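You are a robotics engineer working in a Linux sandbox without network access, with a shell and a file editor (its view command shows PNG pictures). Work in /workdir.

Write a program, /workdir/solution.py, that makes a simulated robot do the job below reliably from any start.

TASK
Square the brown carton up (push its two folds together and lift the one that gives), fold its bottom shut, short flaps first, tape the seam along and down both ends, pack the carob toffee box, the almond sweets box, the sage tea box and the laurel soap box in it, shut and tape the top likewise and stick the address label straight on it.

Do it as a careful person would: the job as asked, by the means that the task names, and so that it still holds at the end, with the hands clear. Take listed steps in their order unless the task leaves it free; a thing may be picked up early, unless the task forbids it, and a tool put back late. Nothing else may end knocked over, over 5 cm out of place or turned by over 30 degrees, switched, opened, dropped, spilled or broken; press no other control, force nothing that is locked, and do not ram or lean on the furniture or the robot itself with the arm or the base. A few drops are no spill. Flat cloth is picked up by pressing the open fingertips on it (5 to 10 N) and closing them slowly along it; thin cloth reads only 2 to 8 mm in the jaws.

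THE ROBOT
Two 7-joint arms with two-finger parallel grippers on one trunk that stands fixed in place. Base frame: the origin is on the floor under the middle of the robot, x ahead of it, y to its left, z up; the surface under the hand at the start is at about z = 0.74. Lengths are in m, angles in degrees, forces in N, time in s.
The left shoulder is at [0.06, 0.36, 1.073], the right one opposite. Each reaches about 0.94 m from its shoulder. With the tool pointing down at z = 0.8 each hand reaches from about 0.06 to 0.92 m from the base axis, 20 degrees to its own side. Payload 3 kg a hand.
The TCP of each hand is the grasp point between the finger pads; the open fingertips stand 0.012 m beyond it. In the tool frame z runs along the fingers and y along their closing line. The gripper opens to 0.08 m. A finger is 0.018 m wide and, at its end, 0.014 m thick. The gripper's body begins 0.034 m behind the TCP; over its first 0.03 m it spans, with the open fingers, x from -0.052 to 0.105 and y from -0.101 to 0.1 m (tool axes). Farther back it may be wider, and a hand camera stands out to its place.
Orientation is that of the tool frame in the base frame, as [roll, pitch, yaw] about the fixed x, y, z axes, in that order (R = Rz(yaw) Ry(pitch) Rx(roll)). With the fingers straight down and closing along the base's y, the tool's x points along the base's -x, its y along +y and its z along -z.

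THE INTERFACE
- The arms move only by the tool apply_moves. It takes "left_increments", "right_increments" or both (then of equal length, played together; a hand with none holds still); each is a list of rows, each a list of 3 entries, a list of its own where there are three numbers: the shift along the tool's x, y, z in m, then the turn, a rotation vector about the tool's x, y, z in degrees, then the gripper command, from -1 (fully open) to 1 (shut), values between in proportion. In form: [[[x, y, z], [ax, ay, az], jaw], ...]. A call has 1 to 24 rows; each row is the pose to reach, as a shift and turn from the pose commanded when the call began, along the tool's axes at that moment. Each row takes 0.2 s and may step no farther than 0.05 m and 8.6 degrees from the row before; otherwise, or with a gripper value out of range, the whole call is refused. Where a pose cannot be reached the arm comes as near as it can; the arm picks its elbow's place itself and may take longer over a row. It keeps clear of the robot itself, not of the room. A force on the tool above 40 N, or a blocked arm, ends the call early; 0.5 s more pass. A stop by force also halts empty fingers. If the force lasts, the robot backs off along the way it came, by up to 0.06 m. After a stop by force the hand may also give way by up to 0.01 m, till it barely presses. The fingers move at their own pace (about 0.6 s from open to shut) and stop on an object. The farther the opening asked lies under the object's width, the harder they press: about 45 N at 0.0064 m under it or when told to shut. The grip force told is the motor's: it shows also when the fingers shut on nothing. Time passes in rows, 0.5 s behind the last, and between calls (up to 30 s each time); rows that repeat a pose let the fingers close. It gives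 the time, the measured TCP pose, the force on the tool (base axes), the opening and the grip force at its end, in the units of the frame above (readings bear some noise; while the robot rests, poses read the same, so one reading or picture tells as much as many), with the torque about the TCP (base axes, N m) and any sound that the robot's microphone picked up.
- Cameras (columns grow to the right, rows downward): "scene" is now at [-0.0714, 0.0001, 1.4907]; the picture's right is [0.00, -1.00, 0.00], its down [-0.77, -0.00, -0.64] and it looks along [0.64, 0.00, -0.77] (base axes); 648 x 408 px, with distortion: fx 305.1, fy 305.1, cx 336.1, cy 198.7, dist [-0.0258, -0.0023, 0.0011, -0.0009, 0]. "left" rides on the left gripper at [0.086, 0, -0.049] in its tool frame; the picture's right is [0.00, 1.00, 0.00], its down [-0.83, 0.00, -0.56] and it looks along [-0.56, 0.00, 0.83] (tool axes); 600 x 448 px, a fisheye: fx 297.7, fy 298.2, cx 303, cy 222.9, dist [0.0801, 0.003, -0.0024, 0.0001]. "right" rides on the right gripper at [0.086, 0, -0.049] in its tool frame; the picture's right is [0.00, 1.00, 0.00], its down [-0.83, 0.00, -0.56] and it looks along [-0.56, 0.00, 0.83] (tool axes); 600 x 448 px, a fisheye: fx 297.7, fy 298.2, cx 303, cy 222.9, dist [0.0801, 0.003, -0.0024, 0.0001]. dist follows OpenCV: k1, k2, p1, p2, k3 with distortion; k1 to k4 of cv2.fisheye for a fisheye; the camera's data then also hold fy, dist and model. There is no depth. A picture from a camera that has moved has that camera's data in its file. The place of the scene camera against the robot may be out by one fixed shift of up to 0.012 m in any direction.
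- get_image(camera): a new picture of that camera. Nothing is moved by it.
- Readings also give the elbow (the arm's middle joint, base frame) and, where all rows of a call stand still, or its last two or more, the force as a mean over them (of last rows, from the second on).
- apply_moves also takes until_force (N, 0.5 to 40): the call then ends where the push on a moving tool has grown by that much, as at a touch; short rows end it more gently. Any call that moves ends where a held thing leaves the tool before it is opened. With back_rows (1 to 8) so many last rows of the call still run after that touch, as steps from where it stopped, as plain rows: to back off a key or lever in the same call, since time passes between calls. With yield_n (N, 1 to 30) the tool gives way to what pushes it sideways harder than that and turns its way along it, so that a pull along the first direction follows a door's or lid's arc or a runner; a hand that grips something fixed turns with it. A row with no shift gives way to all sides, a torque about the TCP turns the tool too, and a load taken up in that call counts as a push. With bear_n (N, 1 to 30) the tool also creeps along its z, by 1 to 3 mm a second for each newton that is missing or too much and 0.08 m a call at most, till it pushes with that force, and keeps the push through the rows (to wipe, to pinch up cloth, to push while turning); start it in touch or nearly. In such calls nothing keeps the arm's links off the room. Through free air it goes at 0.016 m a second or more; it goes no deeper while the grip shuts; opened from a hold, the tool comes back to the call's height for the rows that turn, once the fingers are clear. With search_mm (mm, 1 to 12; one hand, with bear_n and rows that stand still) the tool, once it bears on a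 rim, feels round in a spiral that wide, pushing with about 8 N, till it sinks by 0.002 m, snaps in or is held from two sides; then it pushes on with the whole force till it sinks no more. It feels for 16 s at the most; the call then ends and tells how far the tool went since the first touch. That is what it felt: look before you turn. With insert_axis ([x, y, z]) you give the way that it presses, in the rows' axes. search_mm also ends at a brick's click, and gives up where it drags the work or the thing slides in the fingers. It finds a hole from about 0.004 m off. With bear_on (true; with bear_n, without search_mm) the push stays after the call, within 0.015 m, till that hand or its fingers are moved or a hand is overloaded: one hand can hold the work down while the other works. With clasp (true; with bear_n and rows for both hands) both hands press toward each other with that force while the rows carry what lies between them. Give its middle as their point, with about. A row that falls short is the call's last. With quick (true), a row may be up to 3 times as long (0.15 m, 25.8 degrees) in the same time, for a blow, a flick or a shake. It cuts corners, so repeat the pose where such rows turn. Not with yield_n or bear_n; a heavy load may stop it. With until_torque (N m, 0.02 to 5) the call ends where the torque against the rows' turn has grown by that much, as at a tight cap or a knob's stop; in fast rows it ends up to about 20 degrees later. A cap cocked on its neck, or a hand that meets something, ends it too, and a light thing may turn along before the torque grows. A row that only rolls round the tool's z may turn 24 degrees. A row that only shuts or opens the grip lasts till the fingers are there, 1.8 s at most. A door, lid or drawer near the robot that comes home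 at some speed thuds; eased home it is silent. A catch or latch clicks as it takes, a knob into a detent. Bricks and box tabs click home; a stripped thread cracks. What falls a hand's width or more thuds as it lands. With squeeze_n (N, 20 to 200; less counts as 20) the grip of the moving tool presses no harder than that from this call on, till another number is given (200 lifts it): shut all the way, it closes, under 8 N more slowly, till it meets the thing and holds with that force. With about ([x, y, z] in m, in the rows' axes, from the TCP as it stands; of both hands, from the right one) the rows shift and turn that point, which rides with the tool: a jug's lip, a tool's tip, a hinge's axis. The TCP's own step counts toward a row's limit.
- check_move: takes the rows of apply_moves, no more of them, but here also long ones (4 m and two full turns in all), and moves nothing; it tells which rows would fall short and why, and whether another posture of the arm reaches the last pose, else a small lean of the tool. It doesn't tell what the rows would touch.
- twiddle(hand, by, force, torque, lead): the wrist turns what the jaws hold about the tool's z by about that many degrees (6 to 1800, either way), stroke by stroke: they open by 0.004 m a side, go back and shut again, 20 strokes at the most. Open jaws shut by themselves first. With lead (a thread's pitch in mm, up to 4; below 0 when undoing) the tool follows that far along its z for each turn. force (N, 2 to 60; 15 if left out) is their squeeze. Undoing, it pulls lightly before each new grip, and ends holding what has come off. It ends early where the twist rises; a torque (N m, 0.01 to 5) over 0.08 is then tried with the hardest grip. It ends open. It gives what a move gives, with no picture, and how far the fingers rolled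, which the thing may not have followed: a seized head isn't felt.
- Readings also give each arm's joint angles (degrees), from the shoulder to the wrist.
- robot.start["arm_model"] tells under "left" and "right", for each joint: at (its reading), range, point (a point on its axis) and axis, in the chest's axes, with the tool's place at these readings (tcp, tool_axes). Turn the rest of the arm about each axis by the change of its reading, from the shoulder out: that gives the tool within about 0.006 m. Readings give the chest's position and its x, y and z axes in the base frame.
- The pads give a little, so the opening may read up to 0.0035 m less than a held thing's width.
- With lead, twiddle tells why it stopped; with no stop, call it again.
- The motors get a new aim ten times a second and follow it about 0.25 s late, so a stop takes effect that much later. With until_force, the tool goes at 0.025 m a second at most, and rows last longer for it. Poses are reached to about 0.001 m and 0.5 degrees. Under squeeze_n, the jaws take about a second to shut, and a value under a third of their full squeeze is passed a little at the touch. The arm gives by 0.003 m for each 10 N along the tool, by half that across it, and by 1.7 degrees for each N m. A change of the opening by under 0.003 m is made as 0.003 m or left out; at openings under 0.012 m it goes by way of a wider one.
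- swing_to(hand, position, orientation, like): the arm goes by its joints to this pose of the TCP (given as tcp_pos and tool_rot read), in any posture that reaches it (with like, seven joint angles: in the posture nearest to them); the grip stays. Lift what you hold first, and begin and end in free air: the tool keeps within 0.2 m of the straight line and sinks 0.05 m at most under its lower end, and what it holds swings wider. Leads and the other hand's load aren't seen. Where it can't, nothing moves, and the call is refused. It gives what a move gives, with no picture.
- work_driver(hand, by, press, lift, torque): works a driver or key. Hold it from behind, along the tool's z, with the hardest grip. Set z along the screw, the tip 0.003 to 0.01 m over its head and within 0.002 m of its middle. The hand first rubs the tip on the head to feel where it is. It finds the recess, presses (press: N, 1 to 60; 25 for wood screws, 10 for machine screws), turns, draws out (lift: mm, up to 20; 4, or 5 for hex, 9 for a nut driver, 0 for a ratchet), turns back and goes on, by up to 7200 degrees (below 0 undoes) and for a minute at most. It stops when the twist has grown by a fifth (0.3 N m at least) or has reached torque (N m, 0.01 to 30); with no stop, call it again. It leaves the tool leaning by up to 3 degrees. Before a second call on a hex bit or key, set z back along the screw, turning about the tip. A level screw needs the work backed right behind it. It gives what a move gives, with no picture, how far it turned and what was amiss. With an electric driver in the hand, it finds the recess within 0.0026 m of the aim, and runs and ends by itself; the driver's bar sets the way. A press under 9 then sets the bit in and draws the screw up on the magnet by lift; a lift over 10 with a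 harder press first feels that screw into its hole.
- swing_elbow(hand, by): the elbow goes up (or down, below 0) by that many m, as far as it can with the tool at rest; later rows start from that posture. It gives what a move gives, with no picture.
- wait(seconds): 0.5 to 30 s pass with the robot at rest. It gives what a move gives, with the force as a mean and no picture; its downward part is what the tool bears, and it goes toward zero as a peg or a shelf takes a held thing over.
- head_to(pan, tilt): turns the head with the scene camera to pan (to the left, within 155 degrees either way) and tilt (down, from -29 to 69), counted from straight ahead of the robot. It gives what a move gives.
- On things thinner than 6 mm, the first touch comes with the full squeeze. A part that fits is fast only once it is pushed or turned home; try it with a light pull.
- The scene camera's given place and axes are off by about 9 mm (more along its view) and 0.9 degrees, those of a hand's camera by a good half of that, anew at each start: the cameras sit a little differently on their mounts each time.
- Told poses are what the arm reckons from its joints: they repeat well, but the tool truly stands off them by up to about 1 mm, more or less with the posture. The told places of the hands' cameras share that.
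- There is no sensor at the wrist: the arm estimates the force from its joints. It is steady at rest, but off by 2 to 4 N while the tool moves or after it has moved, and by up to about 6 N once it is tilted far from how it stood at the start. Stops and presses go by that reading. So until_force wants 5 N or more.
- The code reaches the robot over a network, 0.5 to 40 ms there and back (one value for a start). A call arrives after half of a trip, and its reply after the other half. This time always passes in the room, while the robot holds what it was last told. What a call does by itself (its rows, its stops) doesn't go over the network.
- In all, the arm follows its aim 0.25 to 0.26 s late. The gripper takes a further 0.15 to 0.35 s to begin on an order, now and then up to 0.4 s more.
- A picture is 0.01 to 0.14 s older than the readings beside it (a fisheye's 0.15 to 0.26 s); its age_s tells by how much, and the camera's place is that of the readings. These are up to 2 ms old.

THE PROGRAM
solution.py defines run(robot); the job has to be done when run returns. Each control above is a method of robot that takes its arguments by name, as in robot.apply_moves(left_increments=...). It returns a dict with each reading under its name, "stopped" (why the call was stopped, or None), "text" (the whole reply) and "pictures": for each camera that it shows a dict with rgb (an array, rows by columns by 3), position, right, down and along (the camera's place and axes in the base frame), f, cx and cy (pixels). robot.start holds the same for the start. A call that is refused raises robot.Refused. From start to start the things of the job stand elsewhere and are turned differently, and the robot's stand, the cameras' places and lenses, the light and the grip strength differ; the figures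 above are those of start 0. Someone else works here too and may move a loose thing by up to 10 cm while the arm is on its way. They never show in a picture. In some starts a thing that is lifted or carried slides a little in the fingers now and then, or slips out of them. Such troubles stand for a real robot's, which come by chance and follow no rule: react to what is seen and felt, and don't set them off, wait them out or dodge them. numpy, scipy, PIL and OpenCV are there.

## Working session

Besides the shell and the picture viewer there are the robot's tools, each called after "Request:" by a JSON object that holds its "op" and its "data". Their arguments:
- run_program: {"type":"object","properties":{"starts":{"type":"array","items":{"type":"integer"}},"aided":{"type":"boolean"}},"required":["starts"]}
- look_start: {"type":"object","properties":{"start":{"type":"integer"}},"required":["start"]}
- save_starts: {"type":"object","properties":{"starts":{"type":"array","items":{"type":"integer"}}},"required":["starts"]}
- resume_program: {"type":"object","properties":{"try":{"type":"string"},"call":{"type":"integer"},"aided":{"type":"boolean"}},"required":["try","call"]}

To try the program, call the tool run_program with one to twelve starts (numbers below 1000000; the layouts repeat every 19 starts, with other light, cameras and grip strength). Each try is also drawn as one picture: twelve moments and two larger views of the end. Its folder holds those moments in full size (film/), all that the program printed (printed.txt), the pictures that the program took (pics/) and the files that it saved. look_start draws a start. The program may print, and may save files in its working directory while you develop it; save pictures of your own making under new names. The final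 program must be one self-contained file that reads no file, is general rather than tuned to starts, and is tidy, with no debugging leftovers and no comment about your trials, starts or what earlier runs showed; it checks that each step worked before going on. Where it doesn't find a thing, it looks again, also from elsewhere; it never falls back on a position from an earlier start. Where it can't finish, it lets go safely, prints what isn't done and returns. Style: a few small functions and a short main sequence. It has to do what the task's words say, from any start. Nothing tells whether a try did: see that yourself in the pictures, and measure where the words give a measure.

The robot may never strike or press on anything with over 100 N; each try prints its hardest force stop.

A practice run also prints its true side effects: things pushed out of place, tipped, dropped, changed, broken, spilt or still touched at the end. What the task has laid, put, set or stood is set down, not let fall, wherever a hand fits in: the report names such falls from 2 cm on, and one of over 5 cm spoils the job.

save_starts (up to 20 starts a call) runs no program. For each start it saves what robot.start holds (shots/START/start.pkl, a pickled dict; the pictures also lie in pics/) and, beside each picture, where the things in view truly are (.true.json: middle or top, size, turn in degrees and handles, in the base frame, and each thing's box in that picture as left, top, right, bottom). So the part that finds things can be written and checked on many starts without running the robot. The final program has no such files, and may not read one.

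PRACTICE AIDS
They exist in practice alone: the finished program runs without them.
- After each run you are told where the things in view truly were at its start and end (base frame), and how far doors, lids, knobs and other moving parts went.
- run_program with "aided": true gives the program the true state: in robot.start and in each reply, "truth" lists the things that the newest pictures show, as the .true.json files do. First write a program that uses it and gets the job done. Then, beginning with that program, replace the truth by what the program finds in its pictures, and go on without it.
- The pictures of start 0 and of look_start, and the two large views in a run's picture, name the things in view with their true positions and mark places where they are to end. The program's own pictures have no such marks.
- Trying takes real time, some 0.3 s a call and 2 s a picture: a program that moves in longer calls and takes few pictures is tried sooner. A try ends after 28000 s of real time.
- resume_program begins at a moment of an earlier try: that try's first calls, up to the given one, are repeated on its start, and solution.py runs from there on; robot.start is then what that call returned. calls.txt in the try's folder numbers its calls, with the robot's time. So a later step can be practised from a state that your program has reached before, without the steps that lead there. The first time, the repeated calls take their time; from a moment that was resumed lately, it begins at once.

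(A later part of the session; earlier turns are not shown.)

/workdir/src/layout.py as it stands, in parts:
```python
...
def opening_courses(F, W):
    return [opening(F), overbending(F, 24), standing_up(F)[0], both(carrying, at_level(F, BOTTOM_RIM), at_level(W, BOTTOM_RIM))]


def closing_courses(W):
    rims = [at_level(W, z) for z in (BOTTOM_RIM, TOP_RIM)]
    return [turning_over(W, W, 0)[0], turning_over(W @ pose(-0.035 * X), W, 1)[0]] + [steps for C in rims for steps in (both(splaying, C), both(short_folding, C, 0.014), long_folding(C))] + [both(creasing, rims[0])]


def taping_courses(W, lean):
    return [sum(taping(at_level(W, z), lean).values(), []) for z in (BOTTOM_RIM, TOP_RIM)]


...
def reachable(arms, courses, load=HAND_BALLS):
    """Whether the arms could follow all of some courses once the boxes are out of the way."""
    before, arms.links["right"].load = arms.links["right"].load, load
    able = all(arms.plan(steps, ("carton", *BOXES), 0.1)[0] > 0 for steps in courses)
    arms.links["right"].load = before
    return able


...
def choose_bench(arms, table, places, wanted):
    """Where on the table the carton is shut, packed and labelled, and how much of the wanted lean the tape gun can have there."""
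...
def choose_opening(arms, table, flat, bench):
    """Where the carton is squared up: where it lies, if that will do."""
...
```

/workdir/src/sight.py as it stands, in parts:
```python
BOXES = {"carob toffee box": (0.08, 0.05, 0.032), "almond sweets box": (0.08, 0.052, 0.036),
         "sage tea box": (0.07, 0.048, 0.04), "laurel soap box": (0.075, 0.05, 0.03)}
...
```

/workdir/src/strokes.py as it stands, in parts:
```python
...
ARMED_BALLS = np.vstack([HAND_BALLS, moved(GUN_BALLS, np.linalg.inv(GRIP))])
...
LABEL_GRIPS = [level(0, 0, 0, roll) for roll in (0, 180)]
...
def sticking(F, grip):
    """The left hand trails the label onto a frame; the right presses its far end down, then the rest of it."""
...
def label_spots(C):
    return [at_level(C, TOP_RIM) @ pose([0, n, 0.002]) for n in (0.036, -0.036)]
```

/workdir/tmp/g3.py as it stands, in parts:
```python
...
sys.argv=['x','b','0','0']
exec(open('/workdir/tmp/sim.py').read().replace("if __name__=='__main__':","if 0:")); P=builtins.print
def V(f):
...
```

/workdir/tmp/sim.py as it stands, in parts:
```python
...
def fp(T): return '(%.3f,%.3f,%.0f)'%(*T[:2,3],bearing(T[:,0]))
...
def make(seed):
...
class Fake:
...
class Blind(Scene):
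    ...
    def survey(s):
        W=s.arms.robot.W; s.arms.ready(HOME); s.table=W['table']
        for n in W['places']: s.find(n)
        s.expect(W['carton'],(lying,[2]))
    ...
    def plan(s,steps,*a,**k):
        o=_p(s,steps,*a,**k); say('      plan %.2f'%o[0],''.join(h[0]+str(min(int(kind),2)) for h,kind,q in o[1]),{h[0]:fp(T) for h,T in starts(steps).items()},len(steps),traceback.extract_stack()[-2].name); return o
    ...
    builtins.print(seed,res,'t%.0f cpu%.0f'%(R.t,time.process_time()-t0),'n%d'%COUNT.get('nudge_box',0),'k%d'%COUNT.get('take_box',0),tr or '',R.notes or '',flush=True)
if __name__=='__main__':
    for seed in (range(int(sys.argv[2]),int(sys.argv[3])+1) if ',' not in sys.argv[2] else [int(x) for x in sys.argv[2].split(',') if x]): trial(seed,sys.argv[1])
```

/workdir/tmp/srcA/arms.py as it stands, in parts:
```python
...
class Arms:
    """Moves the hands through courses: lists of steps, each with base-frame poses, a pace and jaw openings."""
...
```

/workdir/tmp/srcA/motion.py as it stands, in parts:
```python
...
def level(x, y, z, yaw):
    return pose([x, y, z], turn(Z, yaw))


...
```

```bash
cd /workdir; pkill -f tmp/sim.py; tail -n +32 tmp/sA.txt; cat > tmp/g4.py <<'EOF'
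import sys
seeds=range(int(sys.argv[1]),int(sys.argv[2])+1); sys.argv=['x','b','0','0']
exec(open('/workdir/tmp/sim.py').read().replace("if __name__=='__main__':","if 0:")); P=builtins.print
for seed in seeds:
    W,rng=make(seed); R=Fake(W,rng,0,0); R.scene=type('S',(),dict(step='',shape=lying,busy=False)); arms=Arms(R); arms.keep_in_touch=lambda:None; sc=R.scene=Blind(arms); sc.survey()
    B,lean=choose_bench(arms,sc.table,sc.places,70); F=choose_opening(arms,sc.table,sc.carton,B)
    def spare(test):
        best=0
        for lim in (35,45,52,58):
            for l in arms.links.values(): l.limits[0][3]=lim
            if not test(): break
            best=lim
        for l in arms.links.values(): l.limits[0][3]=6
        return best
    P(seed,fp(B),lean,'close',spare(lambda:reachable(arms,closing_courses(B))),'tape',spare(lambda:reachable(arms,taping_courses(B,lean),ARMED_BALLS)),'label',spare(lambda:any(reachable(arms,[sticking(F,g)]) for F in label_spots(B) for g in LABEL_GRIPS)),fp(F),'open',spare(lambda:reachable(arms,opening_courses(F,B))),
      'turned',[round(float(arms.plan(sticking(F@level(0,0,0,180),g),['carton',*BOXES])[0]),1) for F in label_spots(B) for g in LABEL_GRIPS],flush=True)
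EOF
export OMP_NUM_THREADS=1; (python3 tmp/g4.py 0 9 > tmp/s0.txt 2>&1 & python3 tmp/g4.py 10 18 > tmp/s1.txt 2>&1; wait); cat tmp/s0.txt tmp/s1.txt
```

```text
69 ok t831 cpu40 n1 k6  
70 ok t761 cpu36 n0 k6 {'(slip)': 1} ['near left 0.33']
71 ok t792 cpu70 n1 k5  
72 ok t745 cpu47 n0 k6  
73 ok t871 cpu50 n2 k8 {'(slip)': 4} 
74 ok t815 cpu50 n3 k6 {'(slip)': 4} 
75 ok t823 cpu44 n2 k8 {'(slip)': 2} 
0 (0.460,-0.220,-137) 70.0 close 58 tape 58 label 58 (0.460,-0.220,-85) open 58 turned [-1.1, -1.4, -0.9, -1.5]
1 (0.460,-0.260,-143) 70.0 close 58 tape 58 label 58 (0.480,-0.220,-85) open 58 turned [-9.7, -9.5, -1.0, -1.6]
2 (0.440,-0.220,-137) 70.0 close 58 tape 58 label 58 (0.380,-0.160,-78) open 58 turned [-0.8, -1.4, -1.0, -1.5]
3 (0.440,-0.220,-137) 70.0 close 58 tape 58 label 58 (0.380,-0.160,-78) open 58 turned [-0.8, -1.4, -1.0, -1.5]
4 (0.440,-0.160,-131) 70.0 close 58 tape 58 label 58 (0.400,-0.130,-78) open 58 turned [-1.0, -1.2, -0.7, -1.2]
5 (0.460,-0.180,-137) 70.0 close 58 tape 58 label 58 (0.420,-0.130,-78) open 58 turned [-0.8, -1.4, -0.4, -1.6]
6 (0.480,-0.240,-143) 70.0 close 58 tape 58 label 58 (0.588,-0.218,-79) open 35 turned [-132.2, -108.0, -0.6, -1.6]
7 (0.460,-0.160,-137) 70.0 close 58 tape 58 label 58 (0.460,-0.175,-85) open 58 turned [-0.7, -1.4, -0.3, -1.5]
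8 (0.440,-0.220,-137) 70.0 close 58 tape 58 label 58 (0.440,-0.160,-78) open 58 turned [-0.8, -1.4, -1.0, -1.5]
9 (0.460,-0.100,-137) 70.0 close 58 tape 58 label 58 (0.420,-0.025,-85) open 58 turned [-0.5, -1.4, -0.2, -1.5]
10 (0.500,-0.180,-148) 70.0 close 58 tape 58 label 58 (0.440,-0.115,-78) open 58 turned [-0.4, -1.4, -0.0, -1.0]
11 (0.440,-0.200,-137) 70.0 close 58 tape 58 label 58 (0.400,-0.115,-78) open 58 turned [-0.7, -1.5, -0.8, -1.5]
12 (0.460,-0.160,-137) 70.0 close 58 tape 58 label 58 (0.460,-0.160,-85) open 58 turned [-0.7, -1.4, -0.3, -1.5]
13 (0.460,-0.160,-137) 70.0 close 58 tape 58 label 58 (0.460,-0.160,-85) open 58 turned [-0.7, -1.4, -0.3, -1.5]
14 (0.360,-0.100,-121) 70.0 close 58 tape 58 label 58 (0.400,-0.250,-92) open 58 turned [-1.3, -1.5, -0.9, -1.3]
15 (0.440,-0.280,-143) 70.0 close 58 tape 58 label 58 (0.400,-0.250,-85) open 58 turned [-18.7, -119.3, -1.6, -1.7]
16 (0.440,-0.180,-131) 70.0 close 58 tape 58 label 58 (0.460,-0.115,-85) open 58 turned [-1.0, -1.2, -0.9, -1.2]
17 (0.440,-0.280,-137) 70.0 close 58 tape 58 label 58 (0.380,-0.280,-78) open 58 turned [-28.2, -131.6, -1.6, -1.7]
18 (0.460,-0.160,-137) 70.0 close 58 tape 58 label 58 (0.460,-0.160,-85) open 58 turned [-0.7, -1.4, -0.3, -1.5]
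```

```bash
cd /workdir && wc -l src/*.py && cat src/layout.py
```

```text
   179 src/arms.py
   146 src/camera.py
    57 src/dev.py
    68 src/devrun.py
   470 src/job.py
   296 src/layout.py
    12 src/main.py
   105 src/motion.py
   142 src/reach.py
   153 src/scene.py
   176 src/sight.py
   308 src/strokes.py
  2112 total


def blocks_of(name, T):
    """Blocks (pose and half sizes) that wrap a thing."""
    if name in BOXES:
        parts = [([0, 0, -BOXES[name][2] / 2], np.array(BOXES[name]) / 2)]
    elif name == "label":
        parts = [([0.026, 0, -0.0375], [0.06, 0.06, 0.0375]), ([0, 0, 0], [0.057, 0.038, 0.001])]
    elif name == "tape gun":
        parts = [([0.037, 0.009, 0], [0.05, 0.05, 0.029]), ([0.115, -0.035, 0], [0.04, 0.027, 0.029]), ([-0.08, -0.017, 0], [0.06, 0.012, 0.018])]
    else:
        return [(T @ pose([0.068, 0, 0.133], turn(Y, 27)), np.array([0.003, 0.21, 0.15]))]
    return [(T @ pose(middle), np.array(half)) for middle, half in parts]


def block_around(F, solids):
    corners = placed(np.linalg.inv(F), solids.reshape(-1, 3))
    return F @ pose((corners.max(0) + corners.min(0)) / 2), np.ptp(corners, axis=0) / 2


def thinned(balls):
    return balls[np.unique(np.round(balls / 0.015), axis=0, return_index=True)[1]]


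def swept(steps, load=HAND_BALLS):
    """Balls that wrap the hands and wrists all along a course; the load is the right hand's."""
    balls = []
    for hand in HANDS:
        path = [step[hand] for step in steps if hand in step]
        poses = np.array([T for A, B in zip(path[:1] + path, path) for T in leg(A, B, 1 + int(gap(A, B)[0] / 0.02))]).reshape(-1, 4, 4)
        balls.append(carried(np.vstack([WRIST_BALLS, load if hand == "right" else HAND_BALLS]), poses[:, :3, 3], poses[:, :3, :3]).reshape(-1, 4))
    return thinned(np.vstack(balls))


def crust(shapes):
    """Small balls all over the panels of some shapes of the carton."""
    solids = np.concatenate(shapes)
    shares = np.stack(np.meshgrid(np.linspace(0, 1, 9), [0.5], np.linspace(0, 1, 4)), -1).reshape(-1, 3)
    points = (solids[:, :1] + shares @ (solids[:, [4, 2, 1]] - solids[:, :1])).reshape(-1, 3)
    return thinned(np.column_stack([points, np.full(len(points), 0.004)]))


def standing_up(F, square=80):
    middle = F @ pose(0.075 * np.cos(np.radians(square)) * X)
    return [both(rolling_over, at_level(middle, 0.81), at_level(F, ON_FLAPS + 0.002), 0.104, lean) for lean in (20, 10, 35)]


def turning_over(C, W, quarter):
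    """Courses for the first or second quarter of turning the carton over, which take it from one frame to another."""
    hold, lever, edge = [([0.05, 0, ON_FLAPS - 0.005], [0.152, 0, 0.117], 0.087), ([0.032, 0, ON_END + 0.04], [0.081, 0, 0.144], 0.104)][quarter]
    return [both(tipping, at_level(C, 0) @ pose(hold), W @ pose(edge * X), lever, lean) for lean in (45, 35, 55)]


def opening_courses(F, W):
    return [opening(F), overbending(F, 24), standing_up(F)[0], both(carrying, at_level(F, BOTTOM_RIM), at_level(W, BOTTOM_RIM))]


def closing_courses(W):
    rims = [at_level(W, z) for z in (BOTTOM_RIM, TOP_RIM)]
    return [turning_over(W, W, 0)[0], turning_over(W @ pose(-0.035 * X), W, 1)[0]] + [steps for C in rims for steps in (both(splaying, C), both(short_folding, C, 0.014), long_folding(C))] + [both(creasing, rims[0])]


def taping_courses(W, lean):
    return [sum(taping(at_level(W, z), lean).values(), []) for z in (BOTTOM_RIM, TOP_RIM)]


def opening_zone():
    """The room that hands and carton take up while it is squared up and stood on end, about its lowest wall."""
    F = level(0, 0, TABLE, 0)
    shapes = [lying(0, 0, 0, a) for a in range(2, 135, 12)] + [panels(pose(0.88 * Z, turn(X, a)), 90) for a in range(0, 91, 15)]
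    return np.vstack([crust(shapes + [panels(pose(ON_FLAPS * Z), 90)]), swept(sum(opening_courses(F, F)[:3], []))])


def closing_zone():
    """The room that hands and carton take up while it is shut, turned over and packed, about its middle."""
    W = level(0, 0, TABLE, 0)
    shapes = [panels(pose(z * Z), 90, (a, 0, a, 0), lower) for z, lower in ((ON_FLAPS, 0), (ON_BOTTOM, 90)) for a in (-100, -50)]
    shapes += [panels(pose([s, 0, z], turn(Y, a)), 90, (90,) * 4) for s, z, a in ((0.02, 0.9, -45), (-0.035, ON_END, -90), (-0.02, 0.87, -135))]
    return np.vstack([crust(shapes), *map(swept, closing_courses(W))])


def taping_zone(lean):
    return np.vstack([swept(steps, ARMED_BALLS) for steps in taping_courses(level(0, 0, TABLE, 0), lean)])


def flat_zone(route):
    """The room that the flat carton takes up along a route."""
    poses = route[:1] + [F for A, B in zip(route, route[1:]) for F in leg(A, B, 6)]
    rim = np.array([[x, y, 0.008, 0.004] for x in np.linspace(-0.1, 0.25, 15) for y in np.linspace(-0.12, 0.12, 11) if abs(y) > 0.11 or abs(x - 0.075) > 0.17])
    return np.array([moved(rim, F) for F in poses])


def room_for(zone, F, blocks):
    """The least distance between some blocks and a zone that is given about a frame on the table."""
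    back = np.linalg.inv(at_level(F, 0))
    return float(clearance(zone, [(back @ place, half) for place, half in blocks]))


def footing(table, F, length, width):
    """How far the corners of a rectangle about a frame are inside the table's edge."""
    return min(inside(table, p) for p in placed(F, (CORNERS[::2] - 0.5) * [length, width, 0]))


def first_workable(options, worth, works, what=None):
    """The best of some options that passes a costly test; there has to be one if its purpose is named."""
    ranked = sorted(((worth(option), k) for k, option in enumerate(options)), reverse=True)
    for value, k in ranked[:40]:
        if works(options[k]):
            return options[k]
    check(not what, f"there is no room to {what}")


def reachable(arms, courses, load=HAND_BALLS):
    """Whether the arms could follow all of some courses once the boxes are out of the way."""
    before, arms.links["right"].load = arms.links["right"].load, load
    able = all(arms.plan(steps, ("carton", *BOXES), 0.1)[0] > 0 for steps in courses)
    arms.links["right"].load = before
    return able


def fixtures(arms):
    return blocks_without(arms, "carton", *BOXES)


def blocks_without(arms, *names):
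    return [block for name, blocks in arms.blocks.items() if name not in names for block in blocks]


def choose_bench(arms, table, places, wanted):
    """Where on the table the carton is shut, packed and labelled, and how much of the wanted lean the tape gun can have there."""
    zone, fixed = closing_zone(), fixtures(arms)
    zones = {lean: taping_zone(lean) for lean in np.linspace(wanted, 56, 1 + int(np.ceil((wanted - 56) / 8)))}
    visits = [swept(peeling(places["label"], LABEL_GRIPS[0])), swept(taking_gun(places["tape gun"]))]

    def worth(option):
        W, lean, room = option
        x, y = W[:2, 3]
        awkward = 0.1 * abs(x - 0.46) + 0.3 * max(0, 0.4 - x) + 0.03 * abs(y + 0.17) + 0.3 * max(0, abs(y + 0.17) - 0.08)
        return min(room, room_for(zones[lean], W, fixed + [arms.links["right"].column])) - awkward - 4e-4 * abs(bearing(W[:, 0]) + 145 + 280 * (x - 0.46)) + 0.002 * lean

    def room_at(W):
        carton = [(hovering(W, 0.06), np.array([LONG, WIDE, 0.06]))]
        return min(0.03, room_for(zone, W, fixed), footing(table, W, 0.2, 0.15) + 0.01, *(clearance(balls, carton) for balls in visits))

    def works(option):
        W, lean, _ = option
        return (reachable(arms, closing_courses(W)) and reachable(arms, taping_courses(W, lean), ARMED_BALLS)
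                and any(reachable(arms, [sticking(F, grip)]) for F in label_spots(W) for grip in LABEL_GRIPS))

    benches = [level(x, y, TABLE, 211 - 280 * (x - 0.46) + askew) for x in np.arange(0.32, 0.53, 0.02) for y in np.arange(-0.3, 0, 0.02) for askew in (-6, 0, 6, 12)]
    options = [(W, lean, room) for W, room in zip(benches, map(room_at, benches)) for lean in zones]
    return first_workable(options, worth, works, "shut the carton")[:2]


def choose_opening(arms, table, flat, bench):
    """Where the carton is squared up: where it lies, if that will do."""
    zone, fixed = opening_zone(), fixtures(arms)

    def worth(F):
        x, y = F[:2, 3]
        cramped = 0.1 * max(0, 0.46 - x) + 0.3 * max(0, 0.41 - x) + 0.2 * max(0, y + 0.1) + 3e-4 * abs(bearing(F[:, 0]) + 85)
        room = min(0.018, room_for(zone, F, fixed), footing(table, F, 0.2, 0.15) + 0.01)
        return room - cramped - 0.02 * gap(F, bench)[0] - 0.02 * gap(F, flat)[0] + 0.004 * (F is flat)

    options = [flat] + [level(x, y, TABLE, yaw) for x in np.arange(0.32, 0.57, 0.02) for y in np.arange(-0.34, 0, 0.015) for yaw in (-78, -85, -92)]
    return first_workable(options, worth, lambda F: reachable(arms, opening_courses(F, bench)), "square the carton up")


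def drags(F, G):
    return [both(dragging, F, G, askew) for askew in (0, 25, -25)]


def choose_route(arms, table, flat, goal):
    """The poses through which the flat carton is dragged to a goal."""
    fixed = fixtures(arms)

    def through(*stops):
        return [flat] + [F for A, B in zip(stops, stops[1:]) for F in leg(A, B, 1 + int(gap(A, B)[1] / 65))]

    def worth(route):
        room = np.minimum(clearance(flat_zone(route), fixed), 0.02)
        borne = min(0.1, *(inside(table, placed(F, 0.075 * X)) for F in route[1:]))
        return room[2:].min() + room.mean() + borne - sum(0.004 + 0.03 * gap(A, B)[0] for A, B in zip(route, route[1:]))

    def works(route):
        return all(any(reachable(arms, [steps]) for steps in drags(F, G)) for F, G in zip(route, route[1:]))

    aside = [(x, y, 0) for x in np.arange(-0.12, 0.13, 0.03) for y in np.arange(-0.12, 0.13, 0.03)]
    vias = [shifted(blend(flat, goal, share), shift) for share in (0, 0.33, 0.67, 1) for shift in aside]
    return first_workable([through(flat, goal)] + [through(flat, via, goal) for via in vias], worth, works, "drag the carton")


def low_down(balls):
    return balls[balls[:, 2] - balls[:, 3] < TABLE + 0.06]


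def needed_room(route, bench):
    """Balls over the part of the table that has to be free of boxes."""
    slide = [panels(at_level(F, ON_FLAPS), 90) for F in leg(route[-1], bench, 5)]
    strokes = [swept(steps) for F, G in zip(route, route[1:]) for steps in drags(F, G)]
    return low_down(np.vstack([moved(opening_zone(), at_level(route[-1], 0)), moved(closing_zone(), at_level(bench, 0)), crust(slide), *strokes, *flat_zone(route)[1:]]))


def ease(arms, hand, B):
    """By how much a place is neither too near a hand's shoulder nor too far from it."""
    return 0.205 - abs(np.hypot(*(B[:2, 3] - arms.links[hand].points[1, :2])) - 0.575)


def handy(arms, B):
    return [hand for hand in HANDS if ease(arms, hand, B) > 0]


def leeway(name, B, needed, bench):
    """How far a box stands from the room that is needed, and a hand that takes it from the open carton."""
    carton = block_around(bench, panels(at_level(bench, ON_BOTTOM), 90, (-50, 0, -50, 0), 90))
    return min(clearance(needed, blocks_of(name, B)), grip_room([carton], B))


def choose_parking(arms, table, name, hands, needed, bench):
    """A free place out of the way to which one of some hands can take a box; if there is none, one that both hands reach."""
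    others, fingers = blocks_without(arms, name), np.array([[0, 0, 0, 0.08], [0, 0.08, 0.07, 0.05], [0, -0.08, 0.07, 0.05]])
    spots = [level(x, y, TABLE + BOXES[name][2], 0) for x in np.arange(0.2, 0.8, 0.02) for y in np.arange(-0.1, 0.6, 0.02)]
    spots = [B for B in spots if inside(table, B[:2, 3]) > 0.06 and clearance(moved(fingers, B), others) > 0.01]
    spots.sort(key=lambda B: gap(B, shifted(bench, 0.4 * Y))[0] - min(0.11, inside(table, B[:2, 3])))
    aside, shared = [B for B in spots if leeway(name, B, needed, bench) > 0.03], [B for B in spots if len(handy(arms, B)) > 1]
    for some, hand in product((aside, shared), hands):
        for B in [B for B in some if ease(arms, hand, B) > 0.01][:20]:
            if arms.plan(lowering(hand, box_grips(B)[1], CARRY), [name])[0] > 0:
                return B
    raise Failed(f"there is no room for the {name}")


def grip_room(others, B):
    """How much room the hand has to take a box from above."""
    return max(float(clearance(swept(grasping("left", G, 0.078)), others)) for G in box_grips(B))


def freedom(arms, name, B):
    """Above 0 if a box at a place could be taken."""
    return min(grip_room(blocks_without(arms, name), B) - 0.008, 0.3 * max(ease(arms, hand, B) for hand in HANDS))


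def nudges(arms, name, B, push):
    """The courses of a push, for the hands whose wrists it suits."""
    courses = {hand: nudging(hand, B, BOXES[name], *push) for hand in HANDS}
    return [steps for hand, steps in courses.items() if ease(arms, hand, steps[0][hand] @ pose(-0.1 * Z)) > 0]


def choose_nudge(arms, table, name, B):
    """The push, if there is one, that frees a box that stands too near something or out of easy reach."""
    others = blocks_without(arms, name)
    body = crust([[(CORNERS[:, [0, 2, 1]] - [0.5, 0.5, 1]) * BOXES[name]]]) * [1, 1, 1, 0]

    @cache
    def gain(side, distance):
        end = B @ pose(distance * turn(Z, 90 * side)[:, 0])
        passing = min(clearance(moved(body, F), others) for F in leg(B, end, 4))
        return min(0.012, freedom(arms, name, end)) + 2 * min(0.004, passing) + min(0.07, inside(table, end[:2, 3])) - 0.05 * distance

    def worth(push):
        room = clearance(swept(nudging("right", B, BOXES[name], *push), SHUT_BALLS), others)
        return gain(*push[:2]) + 3 * min(0.008, room) + 0.1 * min(0.03, room) - 1e-4 * abs(push[3]) - 1e-3 * (push[2] % 180 > 0)

    pushes = product(range(4), (0.03, 0.055, 0.08, 0.11), range(0, 360, 30), (0, 30, -20))
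    pushes = [push for push in pushes if gain(*push[:2]) > gain(0, 0) and nudges(arms, name, B, push)]
    return first_workable(pushes, worth, lambda push: any(arms.plan(steps, ("carton", *BOXES))[0] > 0 for steps in nudges(arms, name, B, push)))


def choose_aside(arms, table, C, B, wanted):
    """Where the open carton leaves the hand room to take a box that has fallen next to it."""
    (place, half), others = arms.blocks["carton"][0], blocks_without(arms, "carton")
    body = crust([panels(pose(ON_BOTTOM * Z), 90, lower=90)])

    def worth(W):
        passing = min(room_for(body, F, others) for F in leg(C, W, 3))
        room = grip_room([(W @ np.linalg.inv(C) @ place, half)], B)
        return min(wanted, room) + 2 * min(0.005, passing) + min(0, footing(table, W, 0.2, 0.15)) - 0.05 * gap(C, W)[0]

    options = [shifted(C, r * turn(Z, a)[:, 0]) for r in (0.04, 0.07, 0.1, 0.13) for a in range(0, 360, 20)]
    return first_workable(options, worth, lambda W: reachable(arms, [both(carrying, at_level(C, TOP_RIM), at_level(W, TOP_RIM))]), "move the carton aside")


def choose_bed(arms, table, G, home):
    """Where the upturned tape gun can be laid the right way up, and taken again."""
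    others = blocks_without(arms, "tape gun")
    body = np.vstack([moved(GUN_BALLS, on_nose(np.eye(4), rise)) for rise in range(0, 121, 20)])

    def worth(goal):
        hanging = np.array([[*T[:2, 3], 0.85, 0.05] for T in leg(G @ pose(-0.12 * X), goal @ pose(0.1 * X), 6)])
        room = min(0.08, clearance(moved(body, goal), others)) + min(0.08, clearance(hanging, others))
        borne = min(0.1, *(inside(table, point) for point in placed(goal, GUN_BALLS[:, :3])))
        return room + borne - 0.05 * gap(goal, home)[0] - 2e-4 * abs(bearing(goal[:, 0]) - 65)

    goals = [level(x, y, GUN_HEIGHT, yaw) for x in np.arange(0.35, 0.76, 0.05) for y in np.arange(-0.8, -0.34, 0.05) for yaw in (-150, -120, 40, 65, 90, 120, 180)]
    return first_workable(goals, worth, lambda goal: all(arms.plan(steps, ["tape gun"], 0.2)[0] > 0 for steps in (righting(G, goal), taking_gun(goal))),
                          "turn the tape gun over")
```

```bash
cd /workdir && cat src/job.py
```

```text
BOTTOM_UP, TOP_UP = partial(standing, ON_FLAPS, 0), partial(standing, ON_BOTTOM, 90)
UPRIGHT, SPLAYED, CREASED = (90, 0, 0, 0, 0), (90, -48, 0, -48, 0), (90, -46, 30, -46, 30)
HALF_SHUT, FOLDED, SHUT = (90, -46, 55, -46, 55), (90, 44, 86, 44, 86), (90, 90, 90, 90, 90)


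def set_down(scene, steps, jaw, height, force):
    """Lowers what a hand holds till it stands, and lets go of it."""
    arms, hand = scene.arms, scene.holder
    check(arms.width(hand) > 0.012, f"the {scene.held} has slipped out of the hand")
    arms.play(steps[:-1])
    arms.glide(hand, CREEP, steps[-1][hand], until_force=force)
    scene.hold()
    arms.play(releasing(hand, arms.aimed[hand], jaw, height))
    arms.settle()


def put_on_table(scene):
    """Puts the held box or tape gun at its place."""
    name, hand = scene.held, scene.holder
    scene.places[name] = scene.homes[name]
    grips = box_grips(scene.places[name]) if name in BOXES else [scene.places[name] @ GRIP]
    courses = [lowering(hand, hovering(grip, -0.001), CARRY) for grip in grips]
    set_down(scene, courses[scene.arms.ready(*courses)], 0.078 if name in BOXES else 0.05, 0.9, 10)
    scene.find(name, scene.view(hand))


def let_go(scene):
    """After a mishap the hands back off and put down what they still hold."""
    scene.arms.back_off(scene.holder)
    if scene.held in scene.homes and scene.arms.width(scene.holder) < 0.012:
        scene.hold()
    if scene.held in scene.homes:
        put_on_table(scene)
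    scene.arms.withdraw()


def insist(step, scene, *given):
    """Makes a step, and makes it again after a mishap."""
    for tries in range(7):
        try:
            if tries:
                let_go(scene)
            return step(scene, *given)
        except (Failed, ArithmeticError, LookupError, ValueError, cv2.error) as trouble:
            print(trouble)
    raise GivenUp


def finish(scene):
    try:
        insist(let_go, scene)
    except GivenUp:
        print("The hands could not be cleared.")


def nudge_box(scene, name, push):
    arms = scene.arms
    hands = [hand for steps in nudges(arms, name, scene.places[name], push) for hand in starts(steps)]

    def courses():
        return [nudging(hand, scene.places[name], BOXES[name], *push) for hand in hands]

    chosen = scene.at_thing(name, courses, *BOXES)
    arms.play(courses()[chosen])
    arms.settle()
    scene.find(name, scene.view(hands[chosen]))


def clear_around(scene, name):
    """Parks the free boxes around one that cannot be pushed free; tells whether there were any."""
    arms, around = scene.arms, np.array([[*scene.places[name][:3, 3], 0.13]])
    near = [box for box in loose_boxes(scene) if clearance(around, arms.blocks[box]) < 0 < freedom(arms, box, scene.places[box])]
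    for box in near:
        park_box(scene, box, np.vstack([scene.needed, around]))
    return bool(near)


def free_box(scene, name):
    """Makes what room can be made for a hand to take a box: by pushing that, or by moving the open carton or other boxes away."""
    arms = scene.arms
    if name not in arms.blocks:
        scene.find(name)
    for _ in range(5):
        B = scene.places[name]
        if freedom(arms, name, B) > 0:
            return
        arms.withdraw()
        beside = grip_room(arms.blocks["carton"], B) if scene.shape is TOP_UP else 1
        if beside > 0.008 and (push := choose_nudge(arms, scene.table, name, B)):
            nudge_box(scene, name, push)
        elif beside < 0.1:
            slide_carton(scene, choose_aside(arms, scene.table, scene.carton, B, 0.11 if beside > 0.008 else 0.015))
        elif not clear_around(scene, name):
            return


def take_box(scene, name, goal):
    """Picks a box up with a hand that can bring it to a goal, if possible without a change of posture."""
    def picking(hand, k):
        grip = box_grips(scene.places[name])[k]
        return grasping(hand, grip, 0.078) + lifting(hand, grip, CARRY)

    def easy(ways):
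        return [(hand, k, rest) for hand, k, rest in ways
                if hand in handy(arms, scene.places[name]) and arms.plan(picking(hand, k) + rest, [name, "carton"])[0] > 0]

    arms = scene.arms
    ways = easy([(hand, k, lowering(hand, goal, CARRY)) for hand in HANDS for k in (0, 1)])
    if not ways:
        arms.withdraw()
        ways = [(hand, k, []) for hand in HANDS if arms.plan(lowering(hand, goal, CARRY), [name, "carton"], -0.1)[0] > 0 for k in (0, 1)]
        ways = easy(ways) or ways
    check(ways, f"no hand can bring the {name} to its place")
    hand, k, _ = ways[scene.at_thing(name, lambda: [picking(hand, k) + rest for hand, k, rest in ways])]
    arms.play(picking(hand, k)[:-2], squeeze_n=20)
    check(abs(arms.width(hand) - BOXES[name][1]) < 0.006, f"the {name} is not in the hand")
    scene.hold(name, hand)
    scene.homes[name] = scene.places[name]
    arms.play(picking(hand, k)[-2:])


def park_box(scene, name, needed):
    for _ in range(3):
        free_box(scene, name)
        if leeway(name, scene.places[name], needed, scene.bench) > 0.012:
            return
        scene.arms.withdraw()
        spot = choose_parking(scene.arms, scene.table, name, handy(scene.arms, scene.places[name]) or HANDS, needed, scene.bench)
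        take_box(scene, name, box_grips(spot)[1])
        scene.homes[name] = spot
        put_on_table(scene)
    raise Failed(f"the {name} stays in the way")


def loose_boxes(scene):
    """The boxes on the table, the easiest to take first."""
    return sorted(set(BOXES) & set(scene.arms.blocks), key=lambda name: -freedom(scene.arms, name, scene.places[name]))


def clear_boxes(scene, steps):
    """Parks the boxes that stand where the carton or the hands are to go."""
    needed = np.vstack([scene.needed, low_down(swept(steps)) - [0, 0, 0, 0.008]])
    for name in loose_boxes(scene):
        if clearance(needed, scene.arms.blocks[name]) < 0.012:
            insist(park_box, scene, name, needed)


def ready_boxes(scene):
    """While the carton is still flat, each box gets a place from which it can be packed."""
    for name in loose_boxes(scene):
        insist(park_box, scene, name, scene.needed)


def work(scene, courses, *states, goal=None, play=Arms.play):
    """Goes through one of some courses on the carton, then looks whether it is in one of the states that this leads to or as it was."""
    clear_boxes(scene, courses()[0])
    steps = scene.at_carton(courses)
    before = scene.shape, scene.angles
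    scene.expect(scene.carton, before, *states)
    play(scene.arms, steps)
    scene.arms.settle()
    scene.expect(scene.carton if goal is None else goal, *states, before)
    scene.look()


def look_around(scene):
    scene.survey()
    scene.calibrate()
    scene.survey()


def choose_places(scene):
    """The weaker the jaws, the farther the tape gun has to lean over to press on the last wall without prying them open."""
    arms = scene.arms
    arms.play(way("right", EASY, arms.aimed["right"], jaw=0), squeeze_n=200)
    arms.settle()
    lean = np.interp(arms.reading["right_gripper_force"], [16, 22], [78, 56])
    scene.bench, scene.lean = choose_bench(arms, scene.table, scene.places, lean)


def lay_out(scene):
    """Makes room, and drags the flat carton to where both hands can work on it."""
    arms = scene.arms
    goal, route = choose_opening(arms, scene.table, scene.carton, scene.bench), []
    for _ in range(7):
        if len(route) < 2 or not close(scene.carton, route[0], 0.03, 10):
            route = [scene.carton] if close(scene.carton, goal, 0.012, 4) else choose_route(arms, scene.table, scene.carton, goal)
            scene.needed = needed_room(route, scene.bench)
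        if len(route) == 1:
            return
        route = route[1:]
        work(scene, lambda: drags(scene.carton, route[0]), (lying, [2]), goal=route[0])
    raise Failed("the carton does not follow the hands")


def roll(arms, steps):
    """Rolls the carton over, with the hands as much closer together as it takes to feel a firm hold."""
    def squeeze():
        return (arms.force("right") - arms.force("left")) @ line / 2

    line = unit(steps[3]["right"][:3, 3] - steps[3]["left"][:3, 3])
    arms.play(steps[:3])
    rest = squeeze()
    arms.play(steps[3:4])
    closer = np.clip((13 + rest - squeeze()) / 4000, 0, 0.004) * line
    arms.play([{**step, "left": shifted(step["left"], closer), "right": shifted(step["right"], -closer)} for step in steps[3:]])


def rim(scene):
    return at_level(scene.carton, BOTTOM_RIM if scene.shape is BOTTOM_UP else TOP_RIM)


def slide_carton(scene, goal):
    """Slides the open carton to a place and pulls it square."""
    for _ in range(4):
        if close(scene.carton, goal, 0.012, 4) and abs(scene.angles[0] - 90) < 5:
            return
        work(scene, lambda: [both(carrying, rim(scene), at_level(goal, rim(scene)[2, 3]), scene.angles[0])],
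             (scene.shape, (90, *scene.angles[1:])), goal=goal, play=partial(Arms.play, squeeze_n=20))
    raise Failed("the carton does not follow the hands")


def shove_back(scene):
    """Slides the carton back to its place if it was moved after its flaps were folded."""
    for _ in range(3):
        if not close(scene.carton, scene.bench, 0.025, 8):
            height = rim(scene)[2, 3] - 0.012
            work(scene, lambda: [both(shoving, at_level(scene.carton, height), at_level(scene.bench, height))],
                 (scene.shape, scene.angles), goal=scene.bench, play=roll)


def square_up(scene):
    """Opens the flat carton into a tube and stands that bottom up."""
    def stroke():
        angle = scene.angles[0]
        if angle < 15:
            return lambda: [opening(scene.carton)], [(lying, [24]), (lying, [50])], Arms.play
        if angle < 63:
            return lambda: [overbending(scene.carton, scene.angles[0])], [(lying, [76]), (lying, [50])], Arms.play
        return lambda: standing_up(scene.carton, scene.angles[0]), [(BOTTOM_UP, UPRIGHT)], roll

    for _ in range(7):
        if scene.shape is BOTTOM_UP:
            return slide_carton(scene, scene.bench)
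        courses, states, play = stroke()
        if any(scene.arms.plan(steps, ("carton", *BOXES), -0.1)[0] > 0 for steps in courses()):
            work(scene, courses, *states, play=play)
        else:
            scene.arms.withdraw()
            lay_out(scene)
    raise Failed("the carton does not stay square")


def turn_over(scene):
    for _ in range(5):
        if scene.shape is TOP_UP:
            return slide_carton(scene, scene.bench)
        quarter = int(scene.shape is on_end)
        state, goal = [((on_end, ()), scene.bench @ pose(-0.035 * X)), ((TOP_UP, UPRIGHT), scene.bench)][quarter]
        work(scene, lambda: turning_over(scene.carton, scene.bench, quarter), state, goal=goal, play=roll)
    raise Failed("the carton does not turn over")


def splay(scene):
    work(scene, lambda: [both(splaying, rim(scene))], (scene.shape, SPLAYED))
    check(max(scene.angles[1::2]) < -30, "the long flaps do not stay out of the way")


def fold_short_flaps(scene):
    if scene.shape is BOTTOM_UP:
        work(scene, lambda: [both(creasing, rim(scene))], (scene.shape, CREASED))
    work(scene, lambda: [both(short_folding, rim(scene), 0.014 if scene.shape is BOTTOM_UP else 0.003)], (scene.shape, HALF_SHUT))
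    check(min(scene.angles[2::2]) > 35 and abs(scene.angles[0] - 90) < 8, "the short flaps do not stay folded")


def fold_long_flaps(scene):
    work(scene, lambda: [long_folding(rim(scene), 96 if scene.shape is BOTTOM_UP else 91)], (scene.shape, FOLDED))
    check(min(scene.angles[1::2]) > 25, "the long flaps do not stay folded")


class Strip:
    """Leads the tape gun over the carton and feels with its roller where the walls and the top really are."""

    def __init__(self, arms, C, lean):
        self.arms, self.C, self.lean, self.grip, self.rest = arms, C, lean, GRIP, None

    def play(self, *stages):
        for stage in stages:
            self.arms.play(taping(self.C, self.lean, self.grip)[stage])

    def roller(self):
        return placed(self.arms.aimed["right"] @ np.linalg.inv(self.grip), ROLLER)

    def senses(self):
        return np.r_[self.arms.force("right") / 1.5, np.array(self.arms.reading["right_torque"]) / 0.12, self.arms.width("right")]

    def push(self, normal):
        """The push on the roller, from force and torque; weak jaws that give way to it count as more of it."""
        normal, change = self.C[:3, :3] @ normal, self.senses() - self.rest
        each = np.r_[normal / 1.5, np.cross(self.roller() - self.arms.aimed["right"][:3, 3], normal) / 0.12]
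        return change[:6] @ each / (each @ each) + 4000 * change[6]

    def feel(self, step, done, place):
        """Steps on till something is felt, and takes the roller to be at a place along that way then."""
        for _ in range(20):
            if done():
                axis = np.abs(unit(step))
                self.C = self.C @ pose(axis * (placed(np.linalg.inv(self.C), self.roller()) - place))
                return
            self.arms.play(way("right", CREEP, shifted(self.arms.aimed["right"], self.C[:3, :3] @ step)))
        raise Failed("the tape gun does not meet the carton")

    def press(self, normal, stage):
        """Presses the roller on an end and rolls along that, then presses harder till tape is heard to come off the roll."""
        self.rest = self.senses()
        self.feel(-0.002 * normal, lambda: self.push(normal) > 6.5, 0.11 * normal)
        self.arms.heard = ""
        self.play(stage)
        if "rip" not in self.arms.heard:
            self.feel(-0.002 * normal, lambda: "rip" in self.arms.heard or self.push(normal) > 12, 0.11 * normal)
        return "rip" in self.arms.heard

    def lay(self):
        height = self.C[2, 3]
        self.play("near", "before")
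        check(self.press(-X, "up"), "the tape does not stick")
        self.play("rim")
        self.feel(0.004 * Z, lambda: self.push(-X) < 3.5, 0.008)
        self.play("onto")
        self.feel(0.003 * Z, lambda: self.push(-X) < 4.5, 0.021)
        self.rest = self.senses()
        self.feel(-0.0015 * Z, lambda: self.push(Z) > 6, 0.0115)
        longer = self.C[2, 3] - height
        self.C, self.grip = hovering(self.C, -longer), pose(-longer * X) @ self.grip
        self.play("start", "along", "over")
        down = self.press(X, "down")
        self.play("cut", "away")
        check(down, "the tape does not go down the end")

    def leave(self):
        """Takes the gun off the carton, outward first if it is beside that."""
        s, _, h = placed(np.linalg.inv(self.C), self.roller())
        out = shifted(self.arms.aimed["right"], 0.03 * np.sign(s) * (abs(s) > LONG) * self.C[:3, 0])
        if h < 0.08:
            self.arms.glide("right", SLOW, out, hovering(out, 0.1 - h))


def right_gun(scene):
    """Turns a tape gun back that has fallen on its other side."""
    arms = scene.arms
    arms.withdraw()
    goal = choose_bed(arms, scene.table, scene.places["tape gun"], scene.homes.get("tape gun", scene.places["tape gun"]))
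    scene.approach(lambda: [righting(scene.places["tape gun"], goal)], ["tape gun"], lambda hands: scene.find("tape gun", scene.view("right")))
    steps = righting(scene.places["tape gun"], goal)
    arms.play(steps[:5], squeeze_n=20)
    check(0.018 < arms.width("right") < 0.026, "the tape gun is not in the hand")
    arms.blocks.pop("tape gun")
    arms.play(steps[5:])
    arms.settle()
    scene.find("tape gun", scene.view("right"))


def take_gun(scene):
    arms = scene.arms
    if "tape gun" not in arms.blocks:
        scene.find("tape gun")
    if upturned(scene.places["tape gun"]):
        right_gun(scene)
    check(not upturned(scene.places["tape gun"]), "the tape gun lies the wrong way up")
    scene.at_thing("tape gun", lambda: [taking_gun(scene.places["tape gun"])])
    steps = taking_gun(scene.places["tape gun"])
    arms.play(steps[:-2], squeeze_n=200)
    check(0.018 < arms.width("right") < 0.026, "the tape gun is not in the hand")
    scene.hold("tape gun", "right", handle_distances(scene.view("right")))
    scene.homes.setdefault("tape gun", scene.places["tape gun"])
    arms.play(steps[-2:])
    scene.look_at_grip()


def tape(scene):
    shove_back(scene)
    take_gun(scene)
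    scene.at_carton(lambda: [sum(taping(rim(scene), scene.lean).values(), [])])
    strip = Strip(scene.arms, rim(scene), scene.lean)
    try:
        strip.lay()
    finally:
        strip.leave()
    scene.expect(scene.carton, (scene.shape, SHUT), (scene.shape, FOLDED))
    scene.arms.settle()
    scene.look()
    scene.seek("tape on the seam", partial(find_strip, C=rim(scene)), scene.view("scene"))
    scene.expect(scene.carton, (scene.shape, SHUT))


def return_gun(scene):
    if not scene.held:
        scene.find("tape gun")
        if close(scene.places["tape gun"], scene.homes["tape gun"], 0.045, 25):
            return
        take_gun(scene)
    put_on_table(scene)


def stow_gun(scene):
    """The tape gun is not needed again, so the job goes on even if it cannot be put back."""
    try:
        insist(return_gun, scene)
    except GivenUp:
        print("Not done: return gun")
        let_go(scene)


def pack_box(scene, name, end, under):
    def course():
        goal = at_level(scene.carton, max(0.8, TABLE + 0.01 + under + BOXES[name][2])) @ pose([end * 0.043, 0, 0], aim(-Z, -end * X))
        return lowering(scene.holder or "left", goal, CARRY)

    if name not in scene.arms.blocks:
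        scene.find(name)
    if (np.abs(placed(np.linalg.inv(scene.carton), scene.places[name][:3, 3])[:2]) < [LONG, WIDE]).all():
        return scene.arms.blocks.pop(name)
    free_box(scene, name)
    take_box(scene, name, course()[-1]["left"])
    set_down(scene, scene.at_carton(lambda: [course()]), 0.062, CARRY, 25)


def pack(scene):
    scene.arms.withdraw()
    scene.needed, stacks = scene.needed[:0], {1: 0, -1: 0}
    for name, end in zip(BOXES, (1, 1, -1, -1)):
        insist(pack_box, scene, name, end, stacks[end])
        stacks[end] += BOXES[name][2]


def recentre(scene):
    if not close(scene.carton, scene.bench, 0.025, 8):
        slide_carton(scene, scene.bench)


def take_label(scene):
    arms = scene.arms
    grips = [grip for grip in LABEL_GRIPS if any(arms.plan(sticking(F, grip), ["carton"])[0] > 0 for F in label_spots(scene.carton))]
    check(grips, "the hands cannot bring the label to the carton")
    grip = grips[scene.at_thing("label", lambda: [peeling(scene.places["label"], grip) for grip in grips])]
    arms.play(peeling(scene.places["label"], grip), squeeze_n=20)
    scene.hold("address label", "left", grip)


def stick_label(scene):
    if not scene.held:
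        shove_back(scene)
        take_label(scene)
    scene.arms.play(scene.at_carton(lambda: [sticking(F, scene.grip) for F in label_spots(scene.carton)]))
    scene.hold()
    scene.arms.settle()


def inspect_label(scene):
    def stuck(view):
        return next((L for L in (match_label(view, F) for F in label_spots(scene.carton)) if L is not None), None)

    scene.look()
    check(gap(scene.seek("label", stuck, scene.view("right")), scene.carton)[1] < 6, "the label does not sit straight on the carton")


STEPS = [look_around, choose_places, lay_out, ready_boxes, square_up, splay, fold_short_flaps, fold_long_flaps, tape, return_gun,
         turn_over, splay, pack, recentre, fold_short_flaps, fold_long_flaps, tape, stow_gun, stick_label, inspect_label]
```

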